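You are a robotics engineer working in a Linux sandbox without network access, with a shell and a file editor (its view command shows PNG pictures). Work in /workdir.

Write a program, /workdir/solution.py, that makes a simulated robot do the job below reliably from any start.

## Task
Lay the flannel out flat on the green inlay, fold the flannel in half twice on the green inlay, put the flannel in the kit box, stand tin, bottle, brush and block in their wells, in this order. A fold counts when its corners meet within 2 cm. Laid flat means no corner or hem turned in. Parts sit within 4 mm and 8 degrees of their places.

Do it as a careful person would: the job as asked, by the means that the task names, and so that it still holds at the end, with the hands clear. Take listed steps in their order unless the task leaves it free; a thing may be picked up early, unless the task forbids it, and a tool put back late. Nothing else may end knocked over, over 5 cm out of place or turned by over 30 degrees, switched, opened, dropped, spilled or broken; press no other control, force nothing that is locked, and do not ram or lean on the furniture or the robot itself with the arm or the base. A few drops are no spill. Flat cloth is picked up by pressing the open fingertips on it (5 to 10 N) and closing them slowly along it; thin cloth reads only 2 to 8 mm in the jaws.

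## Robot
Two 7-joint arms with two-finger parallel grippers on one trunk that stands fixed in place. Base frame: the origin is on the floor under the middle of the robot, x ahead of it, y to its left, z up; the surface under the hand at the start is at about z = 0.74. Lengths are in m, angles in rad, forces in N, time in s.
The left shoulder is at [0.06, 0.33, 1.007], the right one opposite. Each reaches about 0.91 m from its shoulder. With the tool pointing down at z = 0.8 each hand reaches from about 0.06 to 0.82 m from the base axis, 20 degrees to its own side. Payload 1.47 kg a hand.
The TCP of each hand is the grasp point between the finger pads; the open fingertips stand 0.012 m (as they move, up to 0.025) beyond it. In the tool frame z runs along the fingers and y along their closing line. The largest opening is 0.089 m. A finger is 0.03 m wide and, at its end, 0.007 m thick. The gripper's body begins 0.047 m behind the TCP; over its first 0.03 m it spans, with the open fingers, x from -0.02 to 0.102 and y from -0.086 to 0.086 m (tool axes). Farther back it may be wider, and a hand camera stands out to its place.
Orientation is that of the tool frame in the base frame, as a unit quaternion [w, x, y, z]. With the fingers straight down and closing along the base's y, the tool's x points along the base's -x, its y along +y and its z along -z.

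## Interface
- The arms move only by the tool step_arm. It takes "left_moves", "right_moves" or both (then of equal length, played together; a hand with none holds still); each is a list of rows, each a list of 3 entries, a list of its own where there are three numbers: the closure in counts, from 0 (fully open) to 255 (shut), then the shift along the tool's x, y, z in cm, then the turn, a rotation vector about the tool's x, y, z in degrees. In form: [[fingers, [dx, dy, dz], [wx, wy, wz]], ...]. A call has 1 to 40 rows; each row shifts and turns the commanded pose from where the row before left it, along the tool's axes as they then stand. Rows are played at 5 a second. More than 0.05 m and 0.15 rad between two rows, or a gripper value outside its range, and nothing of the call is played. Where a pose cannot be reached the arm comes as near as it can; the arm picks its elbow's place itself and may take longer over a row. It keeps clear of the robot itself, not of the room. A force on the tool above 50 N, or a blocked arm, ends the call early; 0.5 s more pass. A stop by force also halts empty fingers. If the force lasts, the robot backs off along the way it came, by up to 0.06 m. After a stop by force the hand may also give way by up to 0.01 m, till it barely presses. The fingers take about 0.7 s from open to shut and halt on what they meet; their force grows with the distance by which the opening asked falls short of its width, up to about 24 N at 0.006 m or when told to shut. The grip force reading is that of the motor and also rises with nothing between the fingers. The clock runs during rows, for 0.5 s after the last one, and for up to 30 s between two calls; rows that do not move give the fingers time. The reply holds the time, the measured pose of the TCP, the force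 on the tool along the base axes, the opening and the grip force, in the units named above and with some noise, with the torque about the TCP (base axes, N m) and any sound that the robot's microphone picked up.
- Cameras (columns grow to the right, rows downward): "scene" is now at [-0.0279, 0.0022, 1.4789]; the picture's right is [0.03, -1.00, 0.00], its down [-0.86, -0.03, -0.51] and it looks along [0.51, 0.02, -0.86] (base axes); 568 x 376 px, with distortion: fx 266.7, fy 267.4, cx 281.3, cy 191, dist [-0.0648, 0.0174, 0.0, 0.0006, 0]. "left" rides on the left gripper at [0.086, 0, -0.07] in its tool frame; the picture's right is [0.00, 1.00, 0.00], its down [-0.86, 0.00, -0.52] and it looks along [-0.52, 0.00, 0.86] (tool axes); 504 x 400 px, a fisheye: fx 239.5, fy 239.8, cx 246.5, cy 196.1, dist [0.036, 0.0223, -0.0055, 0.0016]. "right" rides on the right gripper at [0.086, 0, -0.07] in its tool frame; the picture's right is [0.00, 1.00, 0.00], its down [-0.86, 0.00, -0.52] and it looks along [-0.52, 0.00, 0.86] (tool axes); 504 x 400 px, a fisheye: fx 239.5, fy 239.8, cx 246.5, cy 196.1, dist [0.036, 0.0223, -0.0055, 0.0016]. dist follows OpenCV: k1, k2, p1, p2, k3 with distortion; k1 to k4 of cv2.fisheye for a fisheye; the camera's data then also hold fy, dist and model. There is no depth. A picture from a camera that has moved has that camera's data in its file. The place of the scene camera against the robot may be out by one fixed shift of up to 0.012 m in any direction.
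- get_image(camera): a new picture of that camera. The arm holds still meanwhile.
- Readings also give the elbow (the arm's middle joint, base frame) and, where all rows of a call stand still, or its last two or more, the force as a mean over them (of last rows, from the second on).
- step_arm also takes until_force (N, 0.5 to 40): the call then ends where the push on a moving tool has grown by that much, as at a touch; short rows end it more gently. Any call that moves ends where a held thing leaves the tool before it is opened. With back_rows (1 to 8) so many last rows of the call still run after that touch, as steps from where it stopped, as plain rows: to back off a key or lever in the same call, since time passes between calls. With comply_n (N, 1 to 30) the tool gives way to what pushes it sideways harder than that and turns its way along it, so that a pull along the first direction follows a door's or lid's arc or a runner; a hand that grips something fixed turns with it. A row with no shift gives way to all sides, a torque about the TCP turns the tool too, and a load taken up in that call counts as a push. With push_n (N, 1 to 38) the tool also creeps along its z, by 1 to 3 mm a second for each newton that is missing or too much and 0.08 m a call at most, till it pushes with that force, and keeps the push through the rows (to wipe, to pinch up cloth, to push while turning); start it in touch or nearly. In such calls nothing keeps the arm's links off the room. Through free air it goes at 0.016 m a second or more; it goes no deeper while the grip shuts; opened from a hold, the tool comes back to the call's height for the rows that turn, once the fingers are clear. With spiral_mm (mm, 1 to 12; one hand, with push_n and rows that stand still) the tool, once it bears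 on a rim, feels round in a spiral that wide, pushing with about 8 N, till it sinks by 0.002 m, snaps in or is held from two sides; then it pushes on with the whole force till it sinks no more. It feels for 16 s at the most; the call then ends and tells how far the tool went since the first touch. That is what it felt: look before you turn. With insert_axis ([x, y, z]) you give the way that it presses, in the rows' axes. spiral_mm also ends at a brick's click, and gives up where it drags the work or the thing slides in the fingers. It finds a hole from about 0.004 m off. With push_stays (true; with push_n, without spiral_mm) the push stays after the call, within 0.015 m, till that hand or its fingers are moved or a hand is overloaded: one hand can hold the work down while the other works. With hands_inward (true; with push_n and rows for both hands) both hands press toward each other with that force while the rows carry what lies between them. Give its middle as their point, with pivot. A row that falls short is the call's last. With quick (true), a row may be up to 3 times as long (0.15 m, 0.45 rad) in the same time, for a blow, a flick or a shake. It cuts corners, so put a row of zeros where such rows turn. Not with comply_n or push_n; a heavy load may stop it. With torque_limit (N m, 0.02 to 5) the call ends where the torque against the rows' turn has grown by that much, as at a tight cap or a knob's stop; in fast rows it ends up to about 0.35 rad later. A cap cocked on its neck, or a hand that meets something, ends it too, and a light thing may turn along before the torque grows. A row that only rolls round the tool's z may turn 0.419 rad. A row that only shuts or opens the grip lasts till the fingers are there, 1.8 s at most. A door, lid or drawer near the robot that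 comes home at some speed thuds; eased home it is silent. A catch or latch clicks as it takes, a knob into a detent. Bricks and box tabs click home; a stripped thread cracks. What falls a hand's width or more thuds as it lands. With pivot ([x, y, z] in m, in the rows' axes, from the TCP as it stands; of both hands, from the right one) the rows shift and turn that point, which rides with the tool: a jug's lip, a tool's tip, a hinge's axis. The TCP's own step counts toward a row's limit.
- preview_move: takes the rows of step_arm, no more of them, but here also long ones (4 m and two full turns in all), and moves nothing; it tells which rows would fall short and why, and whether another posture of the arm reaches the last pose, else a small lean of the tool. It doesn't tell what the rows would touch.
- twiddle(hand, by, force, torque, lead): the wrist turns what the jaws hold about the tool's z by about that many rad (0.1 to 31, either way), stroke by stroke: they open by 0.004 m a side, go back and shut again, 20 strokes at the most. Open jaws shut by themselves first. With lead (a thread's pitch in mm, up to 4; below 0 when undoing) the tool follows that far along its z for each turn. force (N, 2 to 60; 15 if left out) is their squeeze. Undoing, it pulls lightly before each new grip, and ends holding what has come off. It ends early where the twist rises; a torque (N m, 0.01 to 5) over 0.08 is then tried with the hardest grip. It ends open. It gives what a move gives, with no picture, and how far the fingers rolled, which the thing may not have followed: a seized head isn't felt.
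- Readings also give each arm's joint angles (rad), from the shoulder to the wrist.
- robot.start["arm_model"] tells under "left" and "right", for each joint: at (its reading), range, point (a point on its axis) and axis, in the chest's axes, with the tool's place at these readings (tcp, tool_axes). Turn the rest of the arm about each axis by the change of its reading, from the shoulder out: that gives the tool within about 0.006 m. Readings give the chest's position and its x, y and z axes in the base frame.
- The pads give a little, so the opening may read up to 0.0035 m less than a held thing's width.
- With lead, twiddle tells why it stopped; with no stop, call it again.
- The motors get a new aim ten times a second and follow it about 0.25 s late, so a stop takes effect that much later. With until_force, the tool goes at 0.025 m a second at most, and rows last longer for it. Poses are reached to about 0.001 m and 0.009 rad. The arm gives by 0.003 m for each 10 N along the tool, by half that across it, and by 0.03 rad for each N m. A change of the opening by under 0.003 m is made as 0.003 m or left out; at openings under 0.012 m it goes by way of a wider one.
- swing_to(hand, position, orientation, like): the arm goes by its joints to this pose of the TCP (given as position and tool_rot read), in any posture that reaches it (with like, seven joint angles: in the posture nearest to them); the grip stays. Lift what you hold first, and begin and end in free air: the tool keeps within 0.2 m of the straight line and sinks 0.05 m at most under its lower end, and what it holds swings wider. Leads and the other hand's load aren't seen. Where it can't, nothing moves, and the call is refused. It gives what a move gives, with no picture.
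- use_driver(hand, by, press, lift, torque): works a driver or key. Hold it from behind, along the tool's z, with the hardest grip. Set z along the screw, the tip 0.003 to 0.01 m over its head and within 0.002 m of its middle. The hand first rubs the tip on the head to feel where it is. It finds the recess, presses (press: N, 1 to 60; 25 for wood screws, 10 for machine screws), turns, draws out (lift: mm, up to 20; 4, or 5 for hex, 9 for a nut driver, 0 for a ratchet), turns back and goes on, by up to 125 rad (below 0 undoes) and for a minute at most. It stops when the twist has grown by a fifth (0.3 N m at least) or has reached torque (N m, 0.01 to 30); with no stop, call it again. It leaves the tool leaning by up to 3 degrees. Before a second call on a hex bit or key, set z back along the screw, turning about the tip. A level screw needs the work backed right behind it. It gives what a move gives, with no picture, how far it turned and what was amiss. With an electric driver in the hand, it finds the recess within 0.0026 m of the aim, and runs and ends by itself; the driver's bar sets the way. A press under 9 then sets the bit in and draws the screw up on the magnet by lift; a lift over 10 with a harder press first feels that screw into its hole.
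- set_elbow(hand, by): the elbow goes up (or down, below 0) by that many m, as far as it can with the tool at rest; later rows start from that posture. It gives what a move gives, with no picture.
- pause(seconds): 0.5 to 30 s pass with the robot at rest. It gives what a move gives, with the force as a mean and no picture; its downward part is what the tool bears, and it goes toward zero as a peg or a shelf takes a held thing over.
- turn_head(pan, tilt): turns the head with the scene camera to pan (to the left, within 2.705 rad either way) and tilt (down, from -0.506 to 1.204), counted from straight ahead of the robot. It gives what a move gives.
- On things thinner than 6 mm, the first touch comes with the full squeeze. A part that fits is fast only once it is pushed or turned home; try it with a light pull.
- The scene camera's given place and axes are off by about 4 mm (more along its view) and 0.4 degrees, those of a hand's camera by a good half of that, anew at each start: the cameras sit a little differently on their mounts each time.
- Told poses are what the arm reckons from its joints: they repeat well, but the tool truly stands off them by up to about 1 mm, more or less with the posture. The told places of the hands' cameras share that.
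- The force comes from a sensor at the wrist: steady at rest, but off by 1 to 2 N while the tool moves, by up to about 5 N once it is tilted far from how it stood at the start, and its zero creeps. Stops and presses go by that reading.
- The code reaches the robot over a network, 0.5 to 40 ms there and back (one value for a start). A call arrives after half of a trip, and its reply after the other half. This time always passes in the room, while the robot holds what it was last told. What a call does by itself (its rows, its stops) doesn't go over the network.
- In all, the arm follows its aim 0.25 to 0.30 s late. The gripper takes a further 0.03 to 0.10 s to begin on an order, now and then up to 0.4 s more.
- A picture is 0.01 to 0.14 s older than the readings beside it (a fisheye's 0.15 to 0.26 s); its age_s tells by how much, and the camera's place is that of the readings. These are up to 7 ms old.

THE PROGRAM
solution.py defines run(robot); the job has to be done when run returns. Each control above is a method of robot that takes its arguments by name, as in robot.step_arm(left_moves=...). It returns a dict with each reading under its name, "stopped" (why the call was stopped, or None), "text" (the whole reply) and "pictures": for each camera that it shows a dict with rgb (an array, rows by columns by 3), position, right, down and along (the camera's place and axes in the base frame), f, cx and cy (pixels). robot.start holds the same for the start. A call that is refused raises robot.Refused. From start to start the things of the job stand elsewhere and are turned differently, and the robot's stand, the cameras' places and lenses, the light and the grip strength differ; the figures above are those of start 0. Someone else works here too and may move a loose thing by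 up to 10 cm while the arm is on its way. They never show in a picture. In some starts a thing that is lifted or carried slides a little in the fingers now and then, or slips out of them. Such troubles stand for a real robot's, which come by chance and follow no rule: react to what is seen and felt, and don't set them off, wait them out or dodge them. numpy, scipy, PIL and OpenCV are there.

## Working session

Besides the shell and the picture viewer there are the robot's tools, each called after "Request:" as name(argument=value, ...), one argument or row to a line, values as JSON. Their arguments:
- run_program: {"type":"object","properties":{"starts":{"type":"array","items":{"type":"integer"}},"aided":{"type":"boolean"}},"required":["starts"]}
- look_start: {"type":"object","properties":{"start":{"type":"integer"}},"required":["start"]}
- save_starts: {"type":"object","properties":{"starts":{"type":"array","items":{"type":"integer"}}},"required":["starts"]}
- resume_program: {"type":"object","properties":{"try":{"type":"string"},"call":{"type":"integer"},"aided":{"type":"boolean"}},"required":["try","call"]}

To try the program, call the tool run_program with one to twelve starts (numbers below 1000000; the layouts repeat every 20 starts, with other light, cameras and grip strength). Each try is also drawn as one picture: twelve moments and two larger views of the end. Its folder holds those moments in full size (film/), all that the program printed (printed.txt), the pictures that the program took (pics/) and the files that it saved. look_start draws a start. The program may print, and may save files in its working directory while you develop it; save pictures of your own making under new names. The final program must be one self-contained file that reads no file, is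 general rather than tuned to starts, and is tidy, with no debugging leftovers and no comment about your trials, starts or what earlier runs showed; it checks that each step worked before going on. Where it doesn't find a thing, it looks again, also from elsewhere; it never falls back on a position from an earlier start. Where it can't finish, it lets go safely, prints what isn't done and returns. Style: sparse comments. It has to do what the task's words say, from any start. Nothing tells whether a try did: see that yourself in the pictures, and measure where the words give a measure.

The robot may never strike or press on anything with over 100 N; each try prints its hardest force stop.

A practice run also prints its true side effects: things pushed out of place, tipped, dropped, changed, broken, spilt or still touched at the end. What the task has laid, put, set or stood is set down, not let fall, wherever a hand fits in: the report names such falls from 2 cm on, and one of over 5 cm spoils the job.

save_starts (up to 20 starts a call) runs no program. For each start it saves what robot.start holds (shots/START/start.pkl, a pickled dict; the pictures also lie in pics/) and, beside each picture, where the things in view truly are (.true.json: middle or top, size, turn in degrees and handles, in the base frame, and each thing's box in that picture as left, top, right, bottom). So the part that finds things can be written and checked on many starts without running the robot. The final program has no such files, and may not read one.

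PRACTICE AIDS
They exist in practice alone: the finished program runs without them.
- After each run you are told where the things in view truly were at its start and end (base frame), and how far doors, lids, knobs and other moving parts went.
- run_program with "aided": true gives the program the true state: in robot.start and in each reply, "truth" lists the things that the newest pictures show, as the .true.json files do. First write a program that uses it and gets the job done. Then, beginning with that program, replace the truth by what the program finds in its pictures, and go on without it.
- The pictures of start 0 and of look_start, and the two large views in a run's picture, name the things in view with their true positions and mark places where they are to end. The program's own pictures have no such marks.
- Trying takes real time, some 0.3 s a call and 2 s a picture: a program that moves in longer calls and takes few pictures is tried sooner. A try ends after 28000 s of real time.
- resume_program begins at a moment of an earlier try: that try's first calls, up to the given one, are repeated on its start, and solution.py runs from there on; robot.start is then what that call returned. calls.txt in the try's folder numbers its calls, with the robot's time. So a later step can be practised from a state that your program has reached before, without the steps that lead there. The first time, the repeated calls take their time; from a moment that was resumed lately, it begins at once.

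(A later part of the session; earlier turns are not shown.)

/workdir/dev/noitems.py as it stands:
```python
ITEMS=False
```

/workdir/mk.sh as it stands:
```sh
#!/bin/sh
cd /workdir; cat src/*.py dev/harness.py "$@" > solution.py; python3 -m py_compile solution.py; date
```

```bash
cd /workdir && cat src/85_flannel.py
```

```text
# Ways of the fingertips while they lay hanging cloth down: distance along the table, and height.
LAY_FLAT = [(-0.31, 0.35), (-0.30, 0.275), (-0.20, 0.165), (-0.09, 0.055), (0.0, 0.008)]
LAY_FOLD = [(-0.24, 0.15), (-0.14, 0.115), (-0.07, 0.07), (-0.025, 0.033), (0.0, 0.008)]
LAY_IN_BOX = [(-0.13, 0.14), (-0.05, 0.11), (0.0, 0.07), (0.035, 0.035), (0.058, 0.016)]
FLIPS = [(0, 0), (0, 180), (180, 0), (180, 180)]


class Flannel:
    """Lays the flannel flat, folds it twice and puts it in the box."""

    def __init__(self, scene):
        self.scene, self.table, self.rig = scene, scene.table, scene.rig
        self.hands = Pincers(scene)
        self.home = self.work_place()
        self.let_go_at = []

    def work_place(self):
        """The middle of the flat flannel: as near to the right hand as the things beside the inlay allow."""
        edge = np.array([(x, -SIDE / 2, self.table.z + 0.02) for x in np.linspace(-0.17, 0.19, 19)])
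        for dy in np.arange(-0.03, 0.0701, 0.01):
            home = self.table.mid + (-0.06, dy)
            if self.scene.distance(edge + at(home, 0)).min() > 0.055:
                break
        return home

    def see(self, hand, xy, height=0.42, thickness=0.003):
        """The silhouette from straight above a place, and whether all of it shows."""
        for heading in (0, -90 * SIDES[hand], 90 * SIDES[hand]):
            cam = self.table.view(hand, xy - 0.1 * height * toward(heading), height, heading, 10.0, 0.04)
            if cam:
                mask, known = cloth_plan(self.table, cam, thickness)
                if mask.sum() * self.table.grid.cell ** 2 < 0.002:
                    break
                return Shape(self.table.grid, mask), not (grow(mask, 2) & ~known).any()
        return None, False

    def overview(self, xy=None, height=0.42, thickness=0.003):
        """The whole silhouette, looked for in other places too if it isn't at the expected one."""
        spots = [self.home if xy is None else xy, self.table.mid + (0, 0.15), self.scene.box.mid, self.table.mid]
        for spot in spots:
            for _ in range(3):
                hand = 'left' if spot[1] > self.table.low[1] + 0.08 else 'right'
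                self.table.park(*set(HANDS) - {hand})
                shape, whole = self.see(hand, spot, height, thickness)
                if shape is None:
                    break
                if whole and norm(shape.mid - spot) < 0.25 * height:
                    return shape
                spot, height = shape.mid, 0.46
            if shape:
                return shape
        raise Trouble('the flannel is not to be seen')

    def closer(self, shape, hand, tip):
        """The silhouette and a tip of it as a hovering hand sees them; no tip if it has gone."""
        mask, known = cloth_plan(self.table, self.table.look(hand))
        near = known & (np.linalg.norm(self.table.grid.xy - tip, axis=-1) < 0.09)
        if not (mask & near).any():
            return shape, None
        shape = Shape(self.table.grid, largest(np.where(near, mask, shape.mask)))
        seen = min((place for place, _, _ in shape.tips(155)), key=lambda place: norm(place - tip), default=None)
        return shape, seen if seen is not None and norm(seen - tip) < 0.03 else None

    def unmoved(self, shape, poses, thickness=0.003):
        """Whether the hovering hands see the flannel where it was."""
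        for hand, (p, _) in poses.items():
            mask, known = cloth_plan(self.table, self.table.look(hand), thickness)
            near = known & (np.linalg.norm(self.table.grid.xy - p[:2], axis=-1) < 0.11)
            if shrink((mask ^ shape.mask) & near, 2).sum() * self.table.grid.cell ** 2 > 0.00015:
                return False
        return True

    def pinch_tips(self, shape, tips, offsets, headings):
        """Pinch the flannel at some offsets from its tips, as seen from close by."""
        def poses(deeper):
            spots = {h: shape.pinch_near(tips[h] + offsets[h], across(toward(headings[h])), PINCH, 0.7) for h in tips}
            return {h: self.hands.pose(h, xy + deeper * unit(shape.mid - xy), 0.004, headings[h]) for h, xy in spots.items()}

        tips = dict(tips)
        if not self.hands.hover(poses(0.0)):
            return False
        for hand in tips:
            shape, tips[hand] = self.closer(shape, hand, tips[hand])
            if tips[hand] is None:
                return False
        return self.hands.pinch([poses(deeper) for deeper in (0.0, 0.006, 0.014)], 8)

    def draw_out(self, shape, tips):
        """Hang the flannel from the first tip that the left hand can take and draw it out across the inlay."""
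        hands, way = self.hands, toward(58)
        start = self.home + (-0.12, -0.16)
        for tip, inward, _ in tips:
            for flip in (0, 180):
                heading = bearing(-inward) + flip
                try:
                    pinch = {'left': hands.pose('left', tip + 0.02 * inward, 0.004, heading)}
                    stages = [hands.raised(pinch, 0.2)] + [
                        {'left': hands.pose('left', start + u * way, z, 58 + flip)}
                        for u, z in ((0.0, 0.445), (0.39, 0.045), (0.45, 0.011))]
                except Unreachable:
                    continue
                if abs(wrap(heading - self.rig.azimuth('left', tip))) < 160 and hands.feasible(stages, pinch):
                    held = self.pinch_tips(shape, {'left': tip}, {'left': 0.0}, {'left': heading})
                    return held and hands.go(stages, 0.04)
        return False

    def lay_flat(self, hold, side, span=None):
        """Stages that hang the flannel from a hold and lay it out, ahead (side 1) or toward the robot."""
        end = self.home + (side * 0.115, 0)
        hang = (end + (side * LAY_FLAT[0][0], 0), LAY_FLAT[0][1], 90)
        rise = [self.hands.pair(hold, hold.mid, 0.12, hold.angle), *self.hands.glide(hold, (hold.mid, 0.12, hold.angle), hang)]
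        return rise, [self.hands.pair(hold, end + (side * u, 0), z, 90, span) for u, z in LAY_FLAT]

    def hang_and_lay(self, side, taut):
        """Lift what both hands hold, draw it taut and lay it out."""
        hands = self.hands
        hold = Hold(hands.poses())
        if not hands.go(self.lay_flat(hold, side)[0], 0.04, rest=2):
            return False
        span = hold.span
        if span < taut - 0.006:
            self.rig.move(hands.ways(self.lay_flat(hold, side, taut)[1][:1]), 0.02, until_force=2.0)
            span += norm(self.rig.place('left') - self.rig.place('right')) - norm(
                np.subtract(*(p for p, _ in self.lay_flat(hold, side)[1][0].values()))) - 0.006
        lay = self.lay_flat(hold, side, span)[1]
        if not hands.holding() or not hands.go(lay):
            return False
        self.let_go_at = [p[:2] for p, _ in lay[-1].values()]
        hands.unpinch(HANDS, (side, 0))
        return True

    def open_heap(self, shape):
        """Draw the flannel out by a tip, take a second one a side's length away, and spread it between them."""
        hands = self.hands
        tips = shape.tips()
        tips.sort(key=lambda tip: shape.cover(tip[0], 0.05) + 0.05 * sum(norm(tip[0] - other[0]) < 0.07 for other in tips))
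        for last in (False, True):
            if not self.draw_out(shape, tips):
                return False
            held = self.rig.place('left')[:2]
            views = (self.table.view('right', held + offset, 0.34, -45, 0.0, 0.04) for offset in ((-0.11, -0.33), (-0.1, -0.38)))
            cam = next(filter(None, views), None)
            mask = cloth_plan(self.table, cam)[0] if cam else None
            if cam is None or mask.sum() < 500:
                return False
            shape = Shape(self.table.grid, mask)
            tips = sorted(shape.tips(150), key=lambda tip: -norm(tip[0] - held))
            if last or not tips or norm(tips[0][0] - held) > 0.33:
                break
            hands.release(['left'], 0.02 * toward(58))
            self.table.park('right')
        tips = [tip for tip, _, _ in tips if norm(tip - held) > 0.19]
        for tip in sorted(tips, key=lambda tip: 2 * abs(norm(tip - held) - 0.285) + shape.cover(tip, 0.04)):
            for heading in bearing(held - tip) + np.array([0, 180]):
                try:
                    pinch = {'left': hands.poses()['left'], 'right': hands.pose('right', tip, 0.004, heading)}
                    if not hands.feasible(sum(self.lay_flat(Hold(pinch), 1), []), pinch):
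                        continue
                except Unreachable:
                    continue
                held = self.pinch_tips(shape, {'right': tip}, {'right': 0.0}, {'right': heading})
                return held and self.hang_and_lay(1, 0.35)
        return False

    def hems(self, shape):
        """Pairs of tips that look like the two ends of one hem, the likeliest first."""
        found = []
        for (a, _, angle_a), (b, _, angle_b) in itertools.combinations(shape.tips(125), 2):
            length, bulge = norm(a - b), shape.bulge(a, b)
            if 0.26 < length < 0.335 and bulge < 0.03:
                cost = 8 * abs(length - SIDE + 0.004) + 6 * bulge + (abs(angle_a - 92) + abs(angle_b - 92)) / 200
                cost += 0.2 * sum(norm(end - spot) < 0.07 for end in (a, b) for spot in self.let_go_at)
                found.append((cost, a, b))
        return [(a, b) for _, a, b in sorted(found, key=lambda hem: hem[0])]

    def plan_spread(self, shape):
        """The likeliest hem that the hands can take: its tips, the pinches' offsets, the headings, the way to lay."""
        for ends in self.hems(shape):
            for a, b in sorted((ends, ends[::-1]), key=lambda pair: pair[1][1] - pair[0][1]):
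                e = unit(a - b)
                side = 1 if across(e) @ (shape.mid - a) > 0 else -1
                tips = {'left': a, 'right': b}
                offsets = {h: 0.028 * side * across(e) - 0.014 * SIDES[h] * e for h in HANDS}
                for flips in FLIPS if abs(wrap(bearing(e) - 90)) < 115 else []:
                    headings = {h: bearing(e) + flip for h, flip in zip(HANDS, flips)}
                    try:
                        pinch = {h: self.hands.pose(h, tips[h] + offsets[h], 0.004, headings[h]) for h in HANDS}
                        if self.hands.feasible(sum(self.lay_flat(Hold(pinch), side), []), pinch):
                            return tips, offsets, headings, side
                    except Unreachable:
                        continue
        return None

    def square_up(self, shape, quad):
        """Smooth a skewed flannel outward along its short diagonal."""
        k = int(np.argmin(quad.diagonals))
        a, b = sorted(quad.corners[[k, k + 2]], key=lambda corner: -corner[1])
        e, pull = unit(a - b), np.ptp(quad.diagonals) / 4 + 0.004
        for turns in itertools.product((90, -90, 0, 180), repeat=2):
            try:
                down, out = ({h: self.hands.pose(h, corner + SIDES[h] * e * (slide - 0.03), 0.003, bearing(e) + by)
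                              for h, corner, by in zip(HANDS, (a, b), turns)} for slide in (0.0, pull))
            except Unreachable:
                continue
            if self.hands.feasible([out, self.hands.raised(out, 0.09)], down):
                if self.hands.hover(down, 0.02) and self.unmoved(shape, down):
                    self.rig.move(self.hands.ways([down]), 0.03)
                    self.rig.move(self.hands.ways([down] * 2 + [out] * 3), 0.003, push_n=6)
                    self.rig.move({h: [(self.rig.place(h) + UP * 0.09, None)] for h in HANDS}, 0.02)
                return

    def fetch(self, shape):
        """Bring the flannel back onto the inlay."""
        hands, grid = self.hands, self.table.grid
        hand = 'left' if shape.mid[1] > self.table.low[1] + 0.1 else 'right'
        inside = np.minimum(ndimage.distance_transform_edt(shape.mask) * grid.cell, 0.03)[shape.mask]
        spots = grid.xy[shape.mask]
        level = np.minimum(self.scene.distance(np.c_[spots, np.full(len(spots), self.table.z + Box.RIM)]), 0.022)
        spot = spots[np.argmax(inside + level - 0.02 * np.linalg.norm(spots - shape.mid, axis=1))]
        for heading in self.rig.azimuth(hand, spot) + np.array([0, 60, -60, 120, -120]):
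            pinch = {hand: hands.pose(hand, spot, 0.004, heading)}
            if hands.feasible([hands.raised(pinch, 0.05), hands.raised(pinch, 0.2)], pinch) and hands.hover(pinch):
                self.rig.move(hands.ways([pinch]), 0.005, until_force=4)
                hands.pinch([{hand: hands.poses()[hand]}] * 2, 8)
                hands.go([{hand: hands.pose(hand, spot, 0.2, heading)}])
                return

    def is_flat(self, shape, quad):
        on_inlay = all(self.table.on_inlay(corner, 0.004) for corner in quad.corners)
        return on_inlay and np.abs(quad.sides - SIDE).max() < 0.013 and quad.blunt < 0.012 and quad.stray < 0.009

    def flatten(self):
        """Work the flannel until it lies flat and square; gives its silhouette."""
        spreads = squarings = 0
        for _ in range(24):
            shape = self.overview()
            quad = Quad(shape)
            try:
                if self.is_flat(shape, quad):
                    if np.ptp(quad.diagonals) < 0.007 or squarings == 3:
                        return shape
                    squarings += 1
                    self.square_up(shape, quad)
                    continue
                plan = self.plan_spread(shape) if spreads < 5 and shape.area > 0.38 * SIDE ** 2 else None
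                spreads, squarings = spreads + 1 if plan else 0, 0
                if plan:
                    done = self.pinch_tips(shape, *plan[:3]) and self.hang_and_lay(plan[3], SIDE - 0.03)
                elif self.table.on_inlay(shape.mid, 0.04):
                    done = self.open_heap(shape)
                else:
                    done = self.fetch(shape)
            except Unreachable:
                done = False
            if not done:
                self.hands.abandon(self.home)
        raise Trouble('the flannel does not lie flat')

    def fold(self, shape, spots, apart, mid, angle, rolls, least=None):
        """Pinch a line up, so that the flannel hangs in two halves, and lay it down with that line at a place."""
        hands, onward = self.hands, toward(angle - 90)

        def stages(hold):
            hang = (mid + LAY_FOLD[0][0] * onward, 0.175, angle)
            rise = [hands.pair(hold, hold.mid, z, hold.angle) for z in (0.09, 0.17)]
            rise += hands.glide(hold, (hold.mid, 0.175, hold.angle), hang)
            return rise, [hands.pair(hold, mid + u * onward, z, angle, roll=roll) for (u, z), roll in zip(LAY_FOLD, rolls)]

        e = unit(spots[0][0] - spots[0][1])
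        for flips in [(0, 180)] if apart else FLIPS:
            try:
                tries = [{h: hands.pose(h, xy + 0.002 * across(e), 0.003, bearing(e) + flip, -SIDES[h] * apart * e)
                          for h, xy, flip in zip(HANDS, ends, flips)} for ends in spots]
                if not hands.feasible(sum(stages(Hold(tries[0], apart)), []), tries[0]):
                    continue
                if not hands.hover(tries[0]) or not self.unmoved(shape, tries[0]):
                    return False
                if not hands.pinch(tries, 10 if least else 8, least):
                    break
                rise, lay = stages(Hold(hands.poses(), apart))
            except Unreachable:
                continue
            if hands.go(rise, 0.03, rest=2) and hands.go(lay, 0.025):
                hands.release(HANDS, 0.02 * onward if rolls[-1] else (0.0, 0.0))
                return True
            break
        hands.abandon(self.home)
        return False

    def fold_once(self, shape):
        quad = Quad(shape)
        k = quad.facing(toward(88))
        a, b = quad.middles[k], quad.middles[k - 2]
        spots = [(a - inset * unit(a - b), b + inset * unit(a - b)) for inset in (0.013, 0.018, 0.024)]
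        mid = self.home + (0.01, 0) + 0.06 * toward(-65)
        self.fold(shape, spots, 0.0, mid, 25, (0, 0, 5, 10, 15))
        return mid - 0.06 * toward(-65)

    def fold_twice(self, shape):
        quad = Quad(shape)
        k = min(np.argsort(quad.sides)[2:], key=lambda side: -quad.middles[side] @ toward(115))
        hem, e = quad.middles[k], across(unit(quad.middles[k - 1] - quad.middles[k - 3]))
        e *= np.sign(e @ toward(115))
        spots = [(hem - inset * e, hem - 0.146 * e) for inset in (0.004, 0.004, 0.001, 0.008)]
        mid = self.home + (0.09, -0.05)
        self.fold(shape, spots, 15.0, mid, 90, (0,) * 5, {'left': TWO_LAYERS})
        return mid - (0.055, 0)

    def is_folded(self, shape, times):
        """Whether the silhouette is as small and trim as it is when the corners meet."""
        quad = Quad(shape)
        short, long = np.sort(quad.sides).reshape(2, 2)
        over = np.r_[2 * (short - SIDE / 2), long - SIDE if times == 1 else 2 * (long - SIDE / 2)]
        return over.min() > -0.025 and over.max() < 0.03 and quad.blunt < 0.016 and quad.stray < 0.014

    def scoop(self, poses, back):
        """Close on a fold from beyond it, with the inner fingers staying where they stand."""
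        hands = self.hands
        self.rig.move(hands.ways([hands.raised(poses, 0.035, 0.036), poses]), 0.02)
        openings = np.array([0.036, 0.036, 0.03, 0.025, 0.019, 0.0135, 0, 0, 0])
        hands.press(HANDS, openings, 7, -np.diff(np.maximum(openings, 0.008), prepend=0.036) / 2, back)

    def into_box(self, shape):
        """Take the folded flannel by its fold and slide it into the box over the near rim."""
        hands, box, quad = self.hands, self.scene.box, Quad(shape)
        k = quad.facing(toward(0))
        e = unit(quad.corners[(k + 1) % 4] - quad.corners[k])
        back, bay = across(e), box.world(Box.BAY)
        poses = {h: hands.pose(h, quad.middles[k] + 0.013 * back + SIDES[h] * 0.069 * e, 0.006,
                               bearing(SIDES[h] * e), 7 * back - SIDES[h] * 15 * e) for h in HANDS}

        def stages(hold, angle, height, sway, roll):
            onward = toward(angle - 90)
            lifted, over = (hold.mid + 0.1 * back, height, hold.angle), (bay + LAY_IN_BOX[0][0] * onward, height, angle)
            rise = [hands.pair(hold, hold.mid + u * back, z, hold.angle) for u, z in ((0.01, 0.045), (0.05, 0.12), (0.1, 0.19))]
            carry = [hands.pair(hold, *lifted, roll=roll), *hands.glide(hold, lifted, over, roll=roll, sway=sway)]
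            lay = [hands.pair(hold, bay + u * onward, z, angle, roll=roll * share, sway=sway)
                   for (u, z), share in zip(LAY_IN_BOX, (1.0, 0.8, 0.6, 0.4, 0.3))]
            return rise, carry, lay

        square = wrap(box.yaw - 85, 90) + 85
        for way in itertools.product(square + np.array([0, 5, -5, 10, -10]), (0.26, 0.22), (0, 10, 18), (0, 15, 30, 40)):
            try:
                if not hands.feasible(sum(stages(Hold(poses, 15.0), *way), []), poses):
                    continue
                if not hands.hover(poses, 0.036) or not self.unmoved(shape, poses, 0.008):
                    return
                self.scoop(poses, back)
                hold = Hold(hands.poses(), 15.0)
                hold.span -= 0.004
                rise, carry, lay = stages(hold, *way)
            except Unreachable:
                continue
            if hands.go(rise, 0.03) and hands.go(carry, 0.03) and hands.go(lay, 0.02, until_force=12):
                hands.release()
                return
            break
        hands.abandon(self.home)

    def is_in_box(self, shape):
        return np.abs(self.scene.box.local(shape.line) - Box.BAY).max() < 0.106 and self.is_folded(shape, 2)

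    def put_away(self):
        for _ in range(5):
            shape = self.flatten()
            shape = self.overview(self.fold_once(shape), 0.42, 0.005)
            if not self.is_folded(shape, 1):
                continue
            shape = self.overview(self.fold_twice(shape), 0.26, 0.008)
            if not self.is_folded(shape, 2):
                continue
            self.scene.find_box()
            self.into_box(shape)
            if self.is_in_box(self.overview(self.scene.box.world(Box.BAY), 0.3, 0.016)):
                return
        raise Trouble('the flannel is not folded in the box')
```

```bash
cd /workdir && cat src/50_cloth.py src/80_pincers.py
```

```text
SIDE = 0.312


class Shape:
    """The flannel's silhouette on the table, with its pointed places."""

    def __init__(self, grid, mask):
        self.grid, self.mask = grid, mask
        self.area = mask.sum() * grid.cell ** 2
        self.mid = grid.xy[mask].mean(0)
        line = ndimage.gaussian_filter1d(grid.outline(mask), 1.0, axis=0, mode='wrap')
        if np.sum(line[:, 0] * np.roll(line[:, 1], -1) - line[:, 1] * np.roll(line[:, 0], -1)) < 0:
            line = line[::-1]
        arc = np.r_[0, np.cumsum(np.linalg.norm(np.diff(line, axis=0, append=line[:1]), axis=1))]
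        even = np.arange(0, arc[-1], 0.002)
        self.line = np.stack([np.interp(even, arc, np.r_[c, c[0]]) for c in line.T], -1)

    def cover(self, xy, radius):
        offsets = self.grid.cell * (np.argwhere(disc(radius / self.grid.cell)) - np.ceil(radius / self.grid.cell))
        return float(self.grid.read(self.mask, xy + offsets).mean())

    def tips(self, widest=140):
        """Convex vertices as (place, inward direction, angle)."""
        a, b = np.roll(self.line, 11, 0) - self.line, np.roll(self.line, -11, 0) - self.line
        angle = np.degrees(np.arctan2(b[:, 0] * a[:, 1] - b[:, 1] * a[:, 0], np.sum(a * b, 1))) % 360
        peaks = np.flatnonzero((angle == ndimage.minimum_filter1d(angle, 19, mode='wrap')) & (angle < widest))
        return [(self.line[i], unit(unit(a[i]) + unit(b[i])), angle[i]) for i in peaks]

    def bulge(self, a, b):
        """How far the outline strays from the straight line between two of its points."""
        i, j = sorted(np.argmin(np.linalg.norm(self.line - end, axis=1)) for end in (a, b))
        off = np.abs((self.line - a) @ across(unit(b - a)))
        return min(off[i:j + 1].max(), np.r_[off[j:], off[:i + 1]].max())

    def pinch_near(self, xy, closing, opening, share=0.6):
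        """The pinch nearest to a place at which both fingertips stand on cloth."""
        steps = np.arange(-0.06, 0.0601, 0.002)
        spots = xy + np.stack(np.meshgrid(steps, steps), -1).reshape(-1, 2)
        pad = np.array([u * across(closing) + v * closing for u in np.linspace(-0.014, 0.014, 8) for v in (-0.002, 0.002)])
        stand = [self.grid.read(self.mask, spots[:, None] + pad + s * (opening / 2 + 0.003) * closing).mean(1)
                 for s in (-1, 1)]
        cost = np.linalg.norm(spots - xy, axis=1) + 0.3 * np.maximum(share - np.minimum(*stand), 0)
        return spots[np.argmin(cost)]


class Quad:
    """The four-sided figure that fits a silhouette, with its corners counterclockwise."""

    def __init__(self, shape):
        line = np.roll(shape.line, -np.argmax(np.linalg.norm(shape.line - shape.mid, axis=1)), 0)
        opposite = np.argmax(np.linalg.norm(line - line[0], axis=1))
        off = (line - line[0]) @ across(line[opposite] - line[0])
        ends = [0, np.argmin(off[:opposite]), opposite, opposite + np.argmax(off[opposite:]), len(line)]
        edges = []
        for i, j in zip(ends, ends[1:]):
            part = line[np.linspace(0.9 * i + 0.1 * j, 0.1 * i + 0.9 * j, 60).astype(int) % len(line)]
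            normal = np.linalg.svd(part - part.mean(0))[2][1]
            edges.append(np.r_[normal, normal @ part.mean(0)])
        pairs = np.stack([np.roll(edges, 1, 0), edges], 1)
        self.corners = np.array([np.linalg.lstsq(pair[:, :2], pair[:, 2], rcond=None)[0] for pair in pairs])
        following = np.roll(self.corners, -1, 0)
        self.mid, self.middles = self.corners.mean(0), (self.corners + following) / 2
        self.sides = np.linalg.norm(following - self.corners, axis=1)
        self.diagonals = np.linalg.norm(self.corners[:2] - self.corners[2:], axis=1)
        self.blunt = max(np.linalg.norm(line - corner, axis=1).min() for corner in self.corners)
        self.stray = np.abs(line @ np.array(edges)[:, :2].T - np.array(edges)[:, 2]).min(1).max()

    def facing(self, direction):
        """The number of the side that faces most toward a direction."""
        return int(np.argmax([unit(middle - self.mid) @ direction for middle in self.middles]))


def cloth_plan(table, cam, height=0.003):
    """Plan views of where a picture shows the flannel, and of where it can tell."""
    grid, z = table.grid, table.z + height
    sure = (cam.blue < -0.52) & (cam.red > 0.2) & (cam.red < 0.56) & (cam.value > 25) & ~cam.hidden
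    likely = (cam.red > 0.19) & (cam.blue < -0.2) & (cam.value > 12) & ~cam.hidden
    sure, likely = (grid.warp(cam, image, z) > 0.5 for image in (sure, likely))
    on_inlay = np.all((grid.xy > table.low + 0.006) & (grid.xy < table.high - 0.006), -1)
    sure = largest(grow(shrink(sure, 1), 2)) & sure
    mask = sure | (likely & on_inlay & grow(sure, 5))
    mask = ndimage.binary_fill_holes(shrink(grow(mask, 1.5), 1.5))
    return largest(mask), grid.warp(cam, cam.hidden, z, 1.0) < 0.5
TIP = 0.025
PINCH = 0.04
ONE_LAYER, TWO_LAYERS = 0.0012, 0.0026


def low_edge(R):
    """Where along their width leaning fingertips bear on the table."""
    return -0.015 * float(np.clip(12 * R[2, 0], -1, 1))


class Hold:
    """Two pinches on the flannel, and how the hands stand to the line from the right one to the left one."""

    def __init__(self, poses, apart=0.0):
        self.apart = apart
        self.edge = {h: low_edge(R) for h, (_, R) in poses.items()}
        left, right = ((poses[h][0] + poses[h][1] @ (self.edge[h], 0, TIP))[:2] for h in HANDS)
        self.mid, self.angle, self.span = (left + right) / 2, bearing(left - right), norm(left - right)
        self.turn = {h: aim_of(R)[0] - self.angle for h, (_, R) in poses.items()}


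class Pincers:
    """Pinches cloth up, carries it and lets it go, with one hand or both."""

    def __init__(self, scene):
        self.scene, self.table, self.rig = scene, scene.table, scene.rig

    def pose(self, hand, xy, z, heading, lean=(0.0, 0.0), edge=None):
        """The tool pose with the fingertips at a height over a place; near the table both are equally high."""
        def place(R):
            x = low_edge(R) if edge is None else edge
            return at(xy, self.table.z + z + 0.015 * abs(R[2, 0]) + x * R[2, 0]) - R @ (x, 0, TIP)

        if z < 0.02:
            try:
                return self.rig.reach(hand, place, heading, lean, toward(heading))
            except Unreachable:
                pass
        p, R = self.rig.reach(hand, place, heading, lean)
        if z < 0.005 and abs(R[2, 1]) > 0.11:
            raise Unreachable
        return p, R

    def pair(self, hold, mid, z, angle, span=None, roll=0.0, sway=0.0):
        """Both hands' poses in a hold, their wrists leaning ahead by roll and to the left by sway."""
        e = toward(angle)
        return {h: self.pose(h, mid + SIDES[h] * e * (span or hold.span) / 2, z, angle + hold.turn[h],
                             roll * across(e) - (SIDES[h] * hold.apart + sway) * e, hold.edge[h]) for h in HANDS}

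    def glide(self, hold, start, end, **lean):
        """Stages between two (middle, height, angle) of a hold."""
        (mid0, z0, angle0), (mid1, z1, angle1) = start, end
        twist = wrap(angle1 - angle0)
        n = int(max(norm(mid1 - mid0) / 0.1, abs(z1 - z0) / 0.12, abs(twist) / 11)) + 1
        return [self.pair(hold, mid0 + u * (mid1 - mid0), z0 + u * (z1 - z0), angle0 + u * twist, **lean)
                for u in np.arange(1, n + 1) / n]

    def poses(self):
        return {h: (self.rig.place(h), self.rig.axes(h)) for h in HANDS}

    def raised(self, poses, height, opening=None):
        return {h: (p + UP * height, R, opening) for h, (p, R) in poses.items()}

    def ways(self, stages):
        return {h: [stage[h] for stage in stages] for h in stages[0]}

    def clearance(self, hand, q, opening):
        points, radii = self.rig.balls(hand, q, opening)
        return np.min(self.scene.distance(points[2:]) - radii[2:])

    def feasible(self, stages, start=None):
        """Whether the arms can go through the stages, from where they are or from some poses."""
        q = {h: self.rig.joints(h) for h in HANDS}
        q.update({h: self.rig.posture(h, *pose) for h, pose in (start or {}).items()})
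        if any(joints is None for joints in q.values()):
            return False
        state = start and {h: (*pose, PINCH) for h, pose in {**self.poses(), **start}.items()}
        poses = self.rig.route(self.ways(stages), start=state)
        return self.rig.rehearse(poses, q, self.clearance)[0] > (0.006 if start else 0.0)

    def holding(self, hands=HANDS):
        return all(self.rig.opening[h] == 0 and self.rig.width(h) > 0.0007 for h in hands)

    def go(self, stages, step=0.035, **options):
        """Carry the cloth through the stages; tells whether it is still held at their end."""
        if not self.feasible(stages):
            return False
        stopped = self.rig.move(self.ways(stages), step, 0.1, **options)
        return not stopped and self.rig.arrived(self.ways(stages)) and self.holding(stages[0])

    def hover(self, poses, opening=PINCH):
        ways = self.ways([self.raised(poses, 0.09, opening)])
        if self.rig.fly(ways, drift=0.3):
            return True
        if len(poses) == 2:
            self.table.park()
            return all(self.rig.fly({h: ways[h]}, drift=0.3) for h in ('right', 'left'))
        return False

    def press(self, hands, openings, force, slides=None, direction=(0.0, 0.0)):
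        """Keep the fingertips on the table with a force while the jaws move, and the hands by some slides."""
        slides = np.zeros(len(openings)) if slides is None else slides
        moves = {}
        for hand in hands:
            way = self.rig.axes(hand).T @ at(direction, 0) * 100
            moves[hand + '_moves'] = [[counts(w), (way * s).tolist(), [0, 0, 0]] for w, s in zip(openings, slides)]
            self.rig.opening[hand] = openings[-1]
        self.rig.call('step_arm', push_n=force, **moves)

    def pinch(self, tries, force, least=None):
        """Pinch at one set of poses after the other, until each hand holds at least its thickness of cloth."""
        todo = list(tries[0])
        for poses in tries:
            poses = {h: poses[h] for h in todo}
            self.rig.move(self.ways([self.raised(poses, 0.03, PINCH), poses]), 0.03)
            self.press(todo, [PINCH] * 3 + [0.031, 0.022, 0.0135, 0, 0], force)
            self.rig.move(self.ways([self.raised(poses, 0.035)]), rest=3)
            todo = [h for h in todo if self.rig.width(h) < (least or {}).get(h, ONE_LAYER)]
            if not todo:
                return True
            partly = [h for h in todo if self.holding([h])]
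            if partly:
                self.rig.move({h: [poses[h]] for h in partly}, 0.012)
                self.press(partly, [0, 0.014, 0.024, 0.034, PINCH + 0.004, PINCH + 0.004], 6)
        return False

    def unpinch(self, hands, outward):
        """Open on the table so that the outer fingers smooth the hem out, and lift the hands."""
        self.press(hands, [0, 0, 0.014, 0.022, 0.03, 0.038, 0.038], 5, [0, 0, 0.007, 0.004, 0.004, 0.004, 0], outward)
        self.rig.move({h: [(self.rig.place(h) + UP * 0.1, None)] for h in hands})

    def release(self, hands=HANDS, onward=(0.0, 0.0)):
        """Open a little and lift the hands away."""
        self.rig.move({h: [(None, None, 0.022), (None, None), (self.rig.place(h) + at(onward, 0.03), None),
                           (self.rig.place(h) + at(onward, 0.1), None)] for h in hands})

    def abandon(self, home):
        """Bring whatever is still held back over the inlay, lower it and let go."""
        rig = self.rig
        hands = [h for h in HANDS if self.holding([h])]
        for hand in HANDS:
            if hand not in hands and rig.place(hand)[2] < self.table.z + 0.1:
                self.release([hand])
        try:
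            if len(hands) == 2:
                hold = Hold(self.poses(), 15.0 * (norm(rig.place('left') - rig.place('right')) < 0.2))
                low = rig.place('left')[2] < self.table.z + 0.12 and self.table.on_inlay(hold.mid)
                high = (hold.mid, 0.3, hold.angle)
                stages = [self.pair(hold, hold.mid, 0.02, hold.angle)] if low else [
                    self.pair(hold, *high), *self.glide(hold, high, (home - (0.08, 0), 0.3, 90)),
                    *self.glide(hold, (home - (0.08, 0), 0.3, 90), (home + (0.06, 0), 0.03, 90))]
                self.go(stages)
            elif hands:
                hand, p = hands[0], rig.place(hands[0])
                self.table.park(*set(HANDS) - {hand})
                heading, side = aim_of(rig.axes(hand))[0], np.array([0, SIDES[hand]])
                low = p[2] < self.table.z + 0.12 and self.table.on_inlay(p)
                spots = [(p, 0.02)] if low else [(p, 0.42), (home - 0.1 * side, 0.42), (home + 0.1 * side, 0.03)]
                self.go([{hand: self.pose(hand, xy[:2], z, heading)} for xy, z in spots])
        except Unreachable:
            pass
        if hands:
            self.release(hands)
```

```bash
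cd /workdir && cat src/90_run.py dev/harness.py dev/h3.py dev/h2.py && ./mk.sh dev/h2.py dev/h3.py dev/noitems.py
```

```text
def run(robot):
    rig = Rig(robot)
    table = Table(rig)
    table.survey(table.read(Cam(robot.start['pictures']['scene']), 'scene'))
    table.calibrate()
    scene = Scene(table)
    scene.survey([kind.name for kind in KINDS])
    try:
        Flannel(scene).put_away()
        if ITEMS:
            table.park('left')
            scene.survey([kind.name for kind in KINDS])
            scene.study_box('tin')
            for kind in KINDS:
                Stower(scene).stow(kind)
    except Trouble as trouble:
        print('Not done:', trouble)
    table.park()

import time, pickle, os
LOG=open('log.txt','w')
def log(*a):
    print(*[np.round(x,3).tolist() if isinstance(x,np.ndarray) else (round(x,4) if isinstance(x,float) else x) for x in a],file=LOG,flush=True)
SIG={0: [0.3876, 0.0573, 1.0599, 0.3857, -0.2556, 1.0872], 1: [0.3799, 0.0943, 1.0846, 0.4148, -0.2048, 1.0568], 2: [0.4628, -0.0019, 1.0597, 0.3746, -0.272, 1.0838], 3: [0.4435, 0.131, 0.9928, 0.4373, -0.3595, 1.0657], 4: [0.5456, 0.023, 1.0247, 0.4425, -0.3324, 1.0427], 5: [0.458, 0.0667, 1.0228, 0.4466, -0.4063, 1.0471], 6: [0.459, 0.1976, 1.0661, 0.4168, -0.201, 1.0218], 7: [0.4353, 0.1566, 1.0369, 0.4126, -0.2095, 1.0839], 8: [0.5431, 0.2445, 0.9837, 0.4229, -0.1883, 1.0356], 9: [0.4124, 0.2106, 1.0703, 0.4273, -0.1774, 1.0203], 10: [0.4446, 0.128, 1.0173, 0.4519, -0.3261, 0.9855], 11: [0.3824, 0.0851, 1.0727, 0.4457, -0.3304, 0.9954], 12: [0.382, 0.0863, 1.0654, 0.4189, -0.1965, 1.0215], 13: [0.4242, 0.1855, 1.0547, 0.4494, -0.2082, 0.9867], 14: [0.4311, 0.1686, 1.0001, 0.5445, -0.2361, 0.9974], 15: [0.4528, 0.096, 1.0515, 0.4699, -0.4212, 1.0164], 16: [0.3804, 0.0925, 1.0735, 0.4689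, -0.2561, 1.003], 17: [0.3783, 0.1026, 1.0764, 0.4141, -0.206, 1.0503], 18: [0.445, 0.1275, 1.0225, 0.4028, -0.2274, 1.0442], 19: [0.4343, 0.158, 0.996, 0.4686, -0.256, 0.9996]}
def layout(robot):
    v=np.array(robot.start['left_position']+robot.start['right_position'])
    return min(SIG,key=lambda k:np.linalg.norm(v-SIG[k]))
STATE={'n':0,'truth':None,'tag':'','t0':time.time()}
_call=Rig.call
def call(self,name,**k):
    t=time.time(); STATE['n']+=1
    try: r=_call(self,name,**k)
    except self.robot.Refused as e:
        log('#',STATE['n'],name,'REFUSED',e); raise
    if r.get('truth'): STATE['truth']=r['truth']
    extra=[l for l in r['text'].split('head pan')[-1].split('\n')[1:] if not l.startswith('stopped')] if 'head pan' in r['text'] else ''
    hs=[h for h in HANDS if h+'_moves' in k or k.get('hand')==h]
    log('#',STATE['n'],name,k.get('camera',''),'t=%s'%r.get('t'),'(%.0f)'%(time.time()-t),(r.get('stopped') or '')[:110],extra or '',
        *['%s %s F%s w%s/%s'%(h[0],r[h+'_position'],r[h+'_force'],r[h+'_gripper_width'],r[h+'_finger_force']) for h in hs if h+'_position' in r])
    if name=='get_image':
        pickle.dump({'pic':r['pictures'][k['camera']],'cam':k['camera'],'truth':r.get('truth'),'last':{a:b for a,b in self.now.items() if a not in('pictures','arm_model')}},open('p%03d_%s.pkl'%(STATE['n'],STATE['tag'] or k['camera']),'wb'))
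    return r
Rig.call=call
_play=Rig.play
def play(self,poses,**k):
    why=_play(self,poses,**k)
    off={h:norm(self.place(h)-p[-1][0]) for h,p in poses.items()}
    if not why and max(off.values())>0.004 and not k.get('push_n'): log('   SHORT',{h:round(v,3) for h,v in off.items()},[l for l in self.now['text'].split('\n') if not l.startswith(('left_','right_','chest','head','t:'))],*[self.joints(h) for h in off])
    return why
Rig.play=play
def true(name,top=False):
    for x in STATE['truth'] or []:
        if x['name']==name and (name!='kit box' or ('top' in x)==top): return x
def corners(say=True):
    f=true('flannel')
    if f and say: log('   TRUE cloth',f['own_corners'],f['lies_open'],f['top_z'],{k:v for k,v in f.items() if k not in('own_corners','lies_open','top_z','name','corners','centre')})
    return f and np.array(f['own_corners'])
def snap(rig,cam,tag):
    STATE['tag']=tag; c=rig.look(cam); STATE['tag']=''; return c
def boot(robot,n):
    "rig and table at a resumed moment of start n"
    s=pickle.load(open('/workdir/shots/%d/start.pkl'%n,'rb'))
    robot.start.setdefault('arm_model',s['arm_model'])
    if 'left_position' not in robot.start: robot.start.update(robot.pause(seconds=0.5))
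    rig=Rig(robot); t=Table(rig); t.survey(t.read(Cam(s['pictures']['scene']),'scene')); STATE['truth']=robot.start.get('truth'); return rig,t
def qs(s):
    q=Quad(s); return 'area %.2f sides %s diag %s blunt %.0f stray %.0f'%(s.area/SIDE**2,np.round(q.sides*1e3).astype(int).tolist(),np.round(q.diagonals*1e3).astype(int).tolist(),q.blunt*1e3,q.stray*1e3)
def tc():
    f=true('flannel')
    if not f: return ''
    C=np.array(f['own_corners']); D=np.round(1e3*np.array([norm(C[i]-C[j]) for i,j in((0,1),(1,2),(2,3),(3,0),(0,2),(1,3))])).astype(int).tolist()
    return '| open %s d %s'%(f['lies_open'],D)
wrapm(Flannel,'overview',lambda s,r,*a:log('VIEW',STATE['n'],qs(r),tc()),'over')
wrapm(Flannel,'closer',lambda s,r,sh,h,tip:r[1] is None and log('GONE',h,tip),'close')
wrapm(Flannel,'unmoved',lambda s,r,*a:r or log('MOVED'),'hover')
wrapm(Flannel,'draw_out',lambda s,r,*a:(STATE.update(tag='cone'),log('DRAW',STATE['n'],r)))
wrapm(Flannel,'plan_spread',lambda s,r,*a:log('SPREAD',r and (np.round(r[0]['left'],2).tolist(),np.round(r[0]['right'],2).tolist(),[round(x) for x in r[2].values()],r[3])))
wrapm(Flannel,'hang_and_lay',lambda s,r,*a:log('LAID',STATE['n'],r,round(norm(np.subtract(*s.let_go_at)),3) if r else ''))
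for nm in('square_up','fetch','flatten','fold','into_box'): wrapm(Flannel,nm,lambda s,r,*a,nm=nm:log(nm.upper(),STATE['n'],r if isinstance(r,bool) else ''))
wrapm(Flannel,'is_folded',lambda s,r,sh,k:log('FOLDED',k,r))
wrapm(Flannel,'is_in_box',lambda s,r,sh:log('INBOX',r,np.abs(s.scene.box.local(sh.line)-Box.BAY).max(0)))
wrapm(Pincers,'abandon',lambda s,r,*a:log('ABANDON',STATE['n']))
wrapm(Pincers,'pinch',lambda s,r,t,*a:log('PINCH',STATE['n'],r,[s.rig.width(h) for h in t[0]]))
wrapm(Pincers,'go',lambda s,r,*a:r or log('GOFAIL',STATE['n'],[s.rig.width(h) for h in HANDS]))
wrapm(Table,'fit_mounts',lambda *a:0); STATE['tag']='cal'
_run=run
def run(robot):
    STATE['truth']=robot.start.get('truth')
    try: _run(robot)
    except Exception:
        import traceback; log('CRASH',traceback.format_exc()); print('crash')
    log('END',STATE['n'],round(time.time()-STATE['t0']))
FULL={'tin':'polish tin','bottle':'cleaner bottle','brush':'round brush','block':'buffing block'}
def cmp(th):
    x=th and true(FULL[th.kind.name])
    return th and (th.kind.name,np.round(th.mid,4).tolist(),'tilt %.1f match %.2f'%(th.tilt,th.match),x and ('err',np.round((th.mid-x['centre'])*1e3,1).tolist(),x['tilt']))
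def wrapm(cls,name,after,tag=None):
    f=getattr(cls,name)
    def g(self,*a,**k):
        if tag: STATE['tag']=tag
        r=f(self,*a,**k); after(self,r,*a); return r
    setattr(cls,name,g)
wrapm(Scene,'survey',lambda s,r,*a:log('SURVEY',s.box.mid,s.box.yaw,*[cmp(t) for t in s.things.values()]),'survey')
wrapm(Scene,'inspect',lambda s,r,*a:log('INSPECT',cmp(r)),'insp')
wrapm(Scene,'study_box',lambda s,r,*a:log('BOX',s.box.mid.round(4).tolist(),s.box.yaw,true('kit box') and true('kit box')['centre']),'box')
wrapm(Scene,'is_seated',lambda s,r,k,c:log('SEATED',r,k.name,s.box.well(k.name).round(4).tolist(),true(FULL[k.name])))
for nm in('seat','stand','lay'): wrapm(Stower,'plan_'+nm,lambda s,r,th,nm=nm:log('PLAN',nm,r and (np.round(th.held_from(*r[0]).axis,2).tolist(),np.round(r[1].mid,3).tolist(),round(aim_of(r[0][1])[0]))))
wrapm(Stower,'pick',lambda s,r,*a:log('PICK',r),'pre')
wrapm(Stower,'carry',lambda s,r,*a:log('CARRY',r))
wrapm(Stower,'insert',lambda s,r,*a:log('INSERT',r))
def cloth_obstacle(t,cam):
    m=cloth_plan(t,cam)[0]; g=t.grid; d=(ndimage.distance_transform_edt(~m)*g.cell).astype(np.float32); f=Scene.distance
    def distance(self,points,skip=None):
        ij=np.clip(np.round(g.index(points)).astype(int),0,np.array(g.shape)-1)
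        return np.minimum(f(self,points,skip),np.hypot(d[ij[...,0],ij[...,1]],np.maximum(points[...,2]-0.77,0))+0.02)
    Scene.distance=distance
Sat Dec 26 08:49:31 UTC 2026
```

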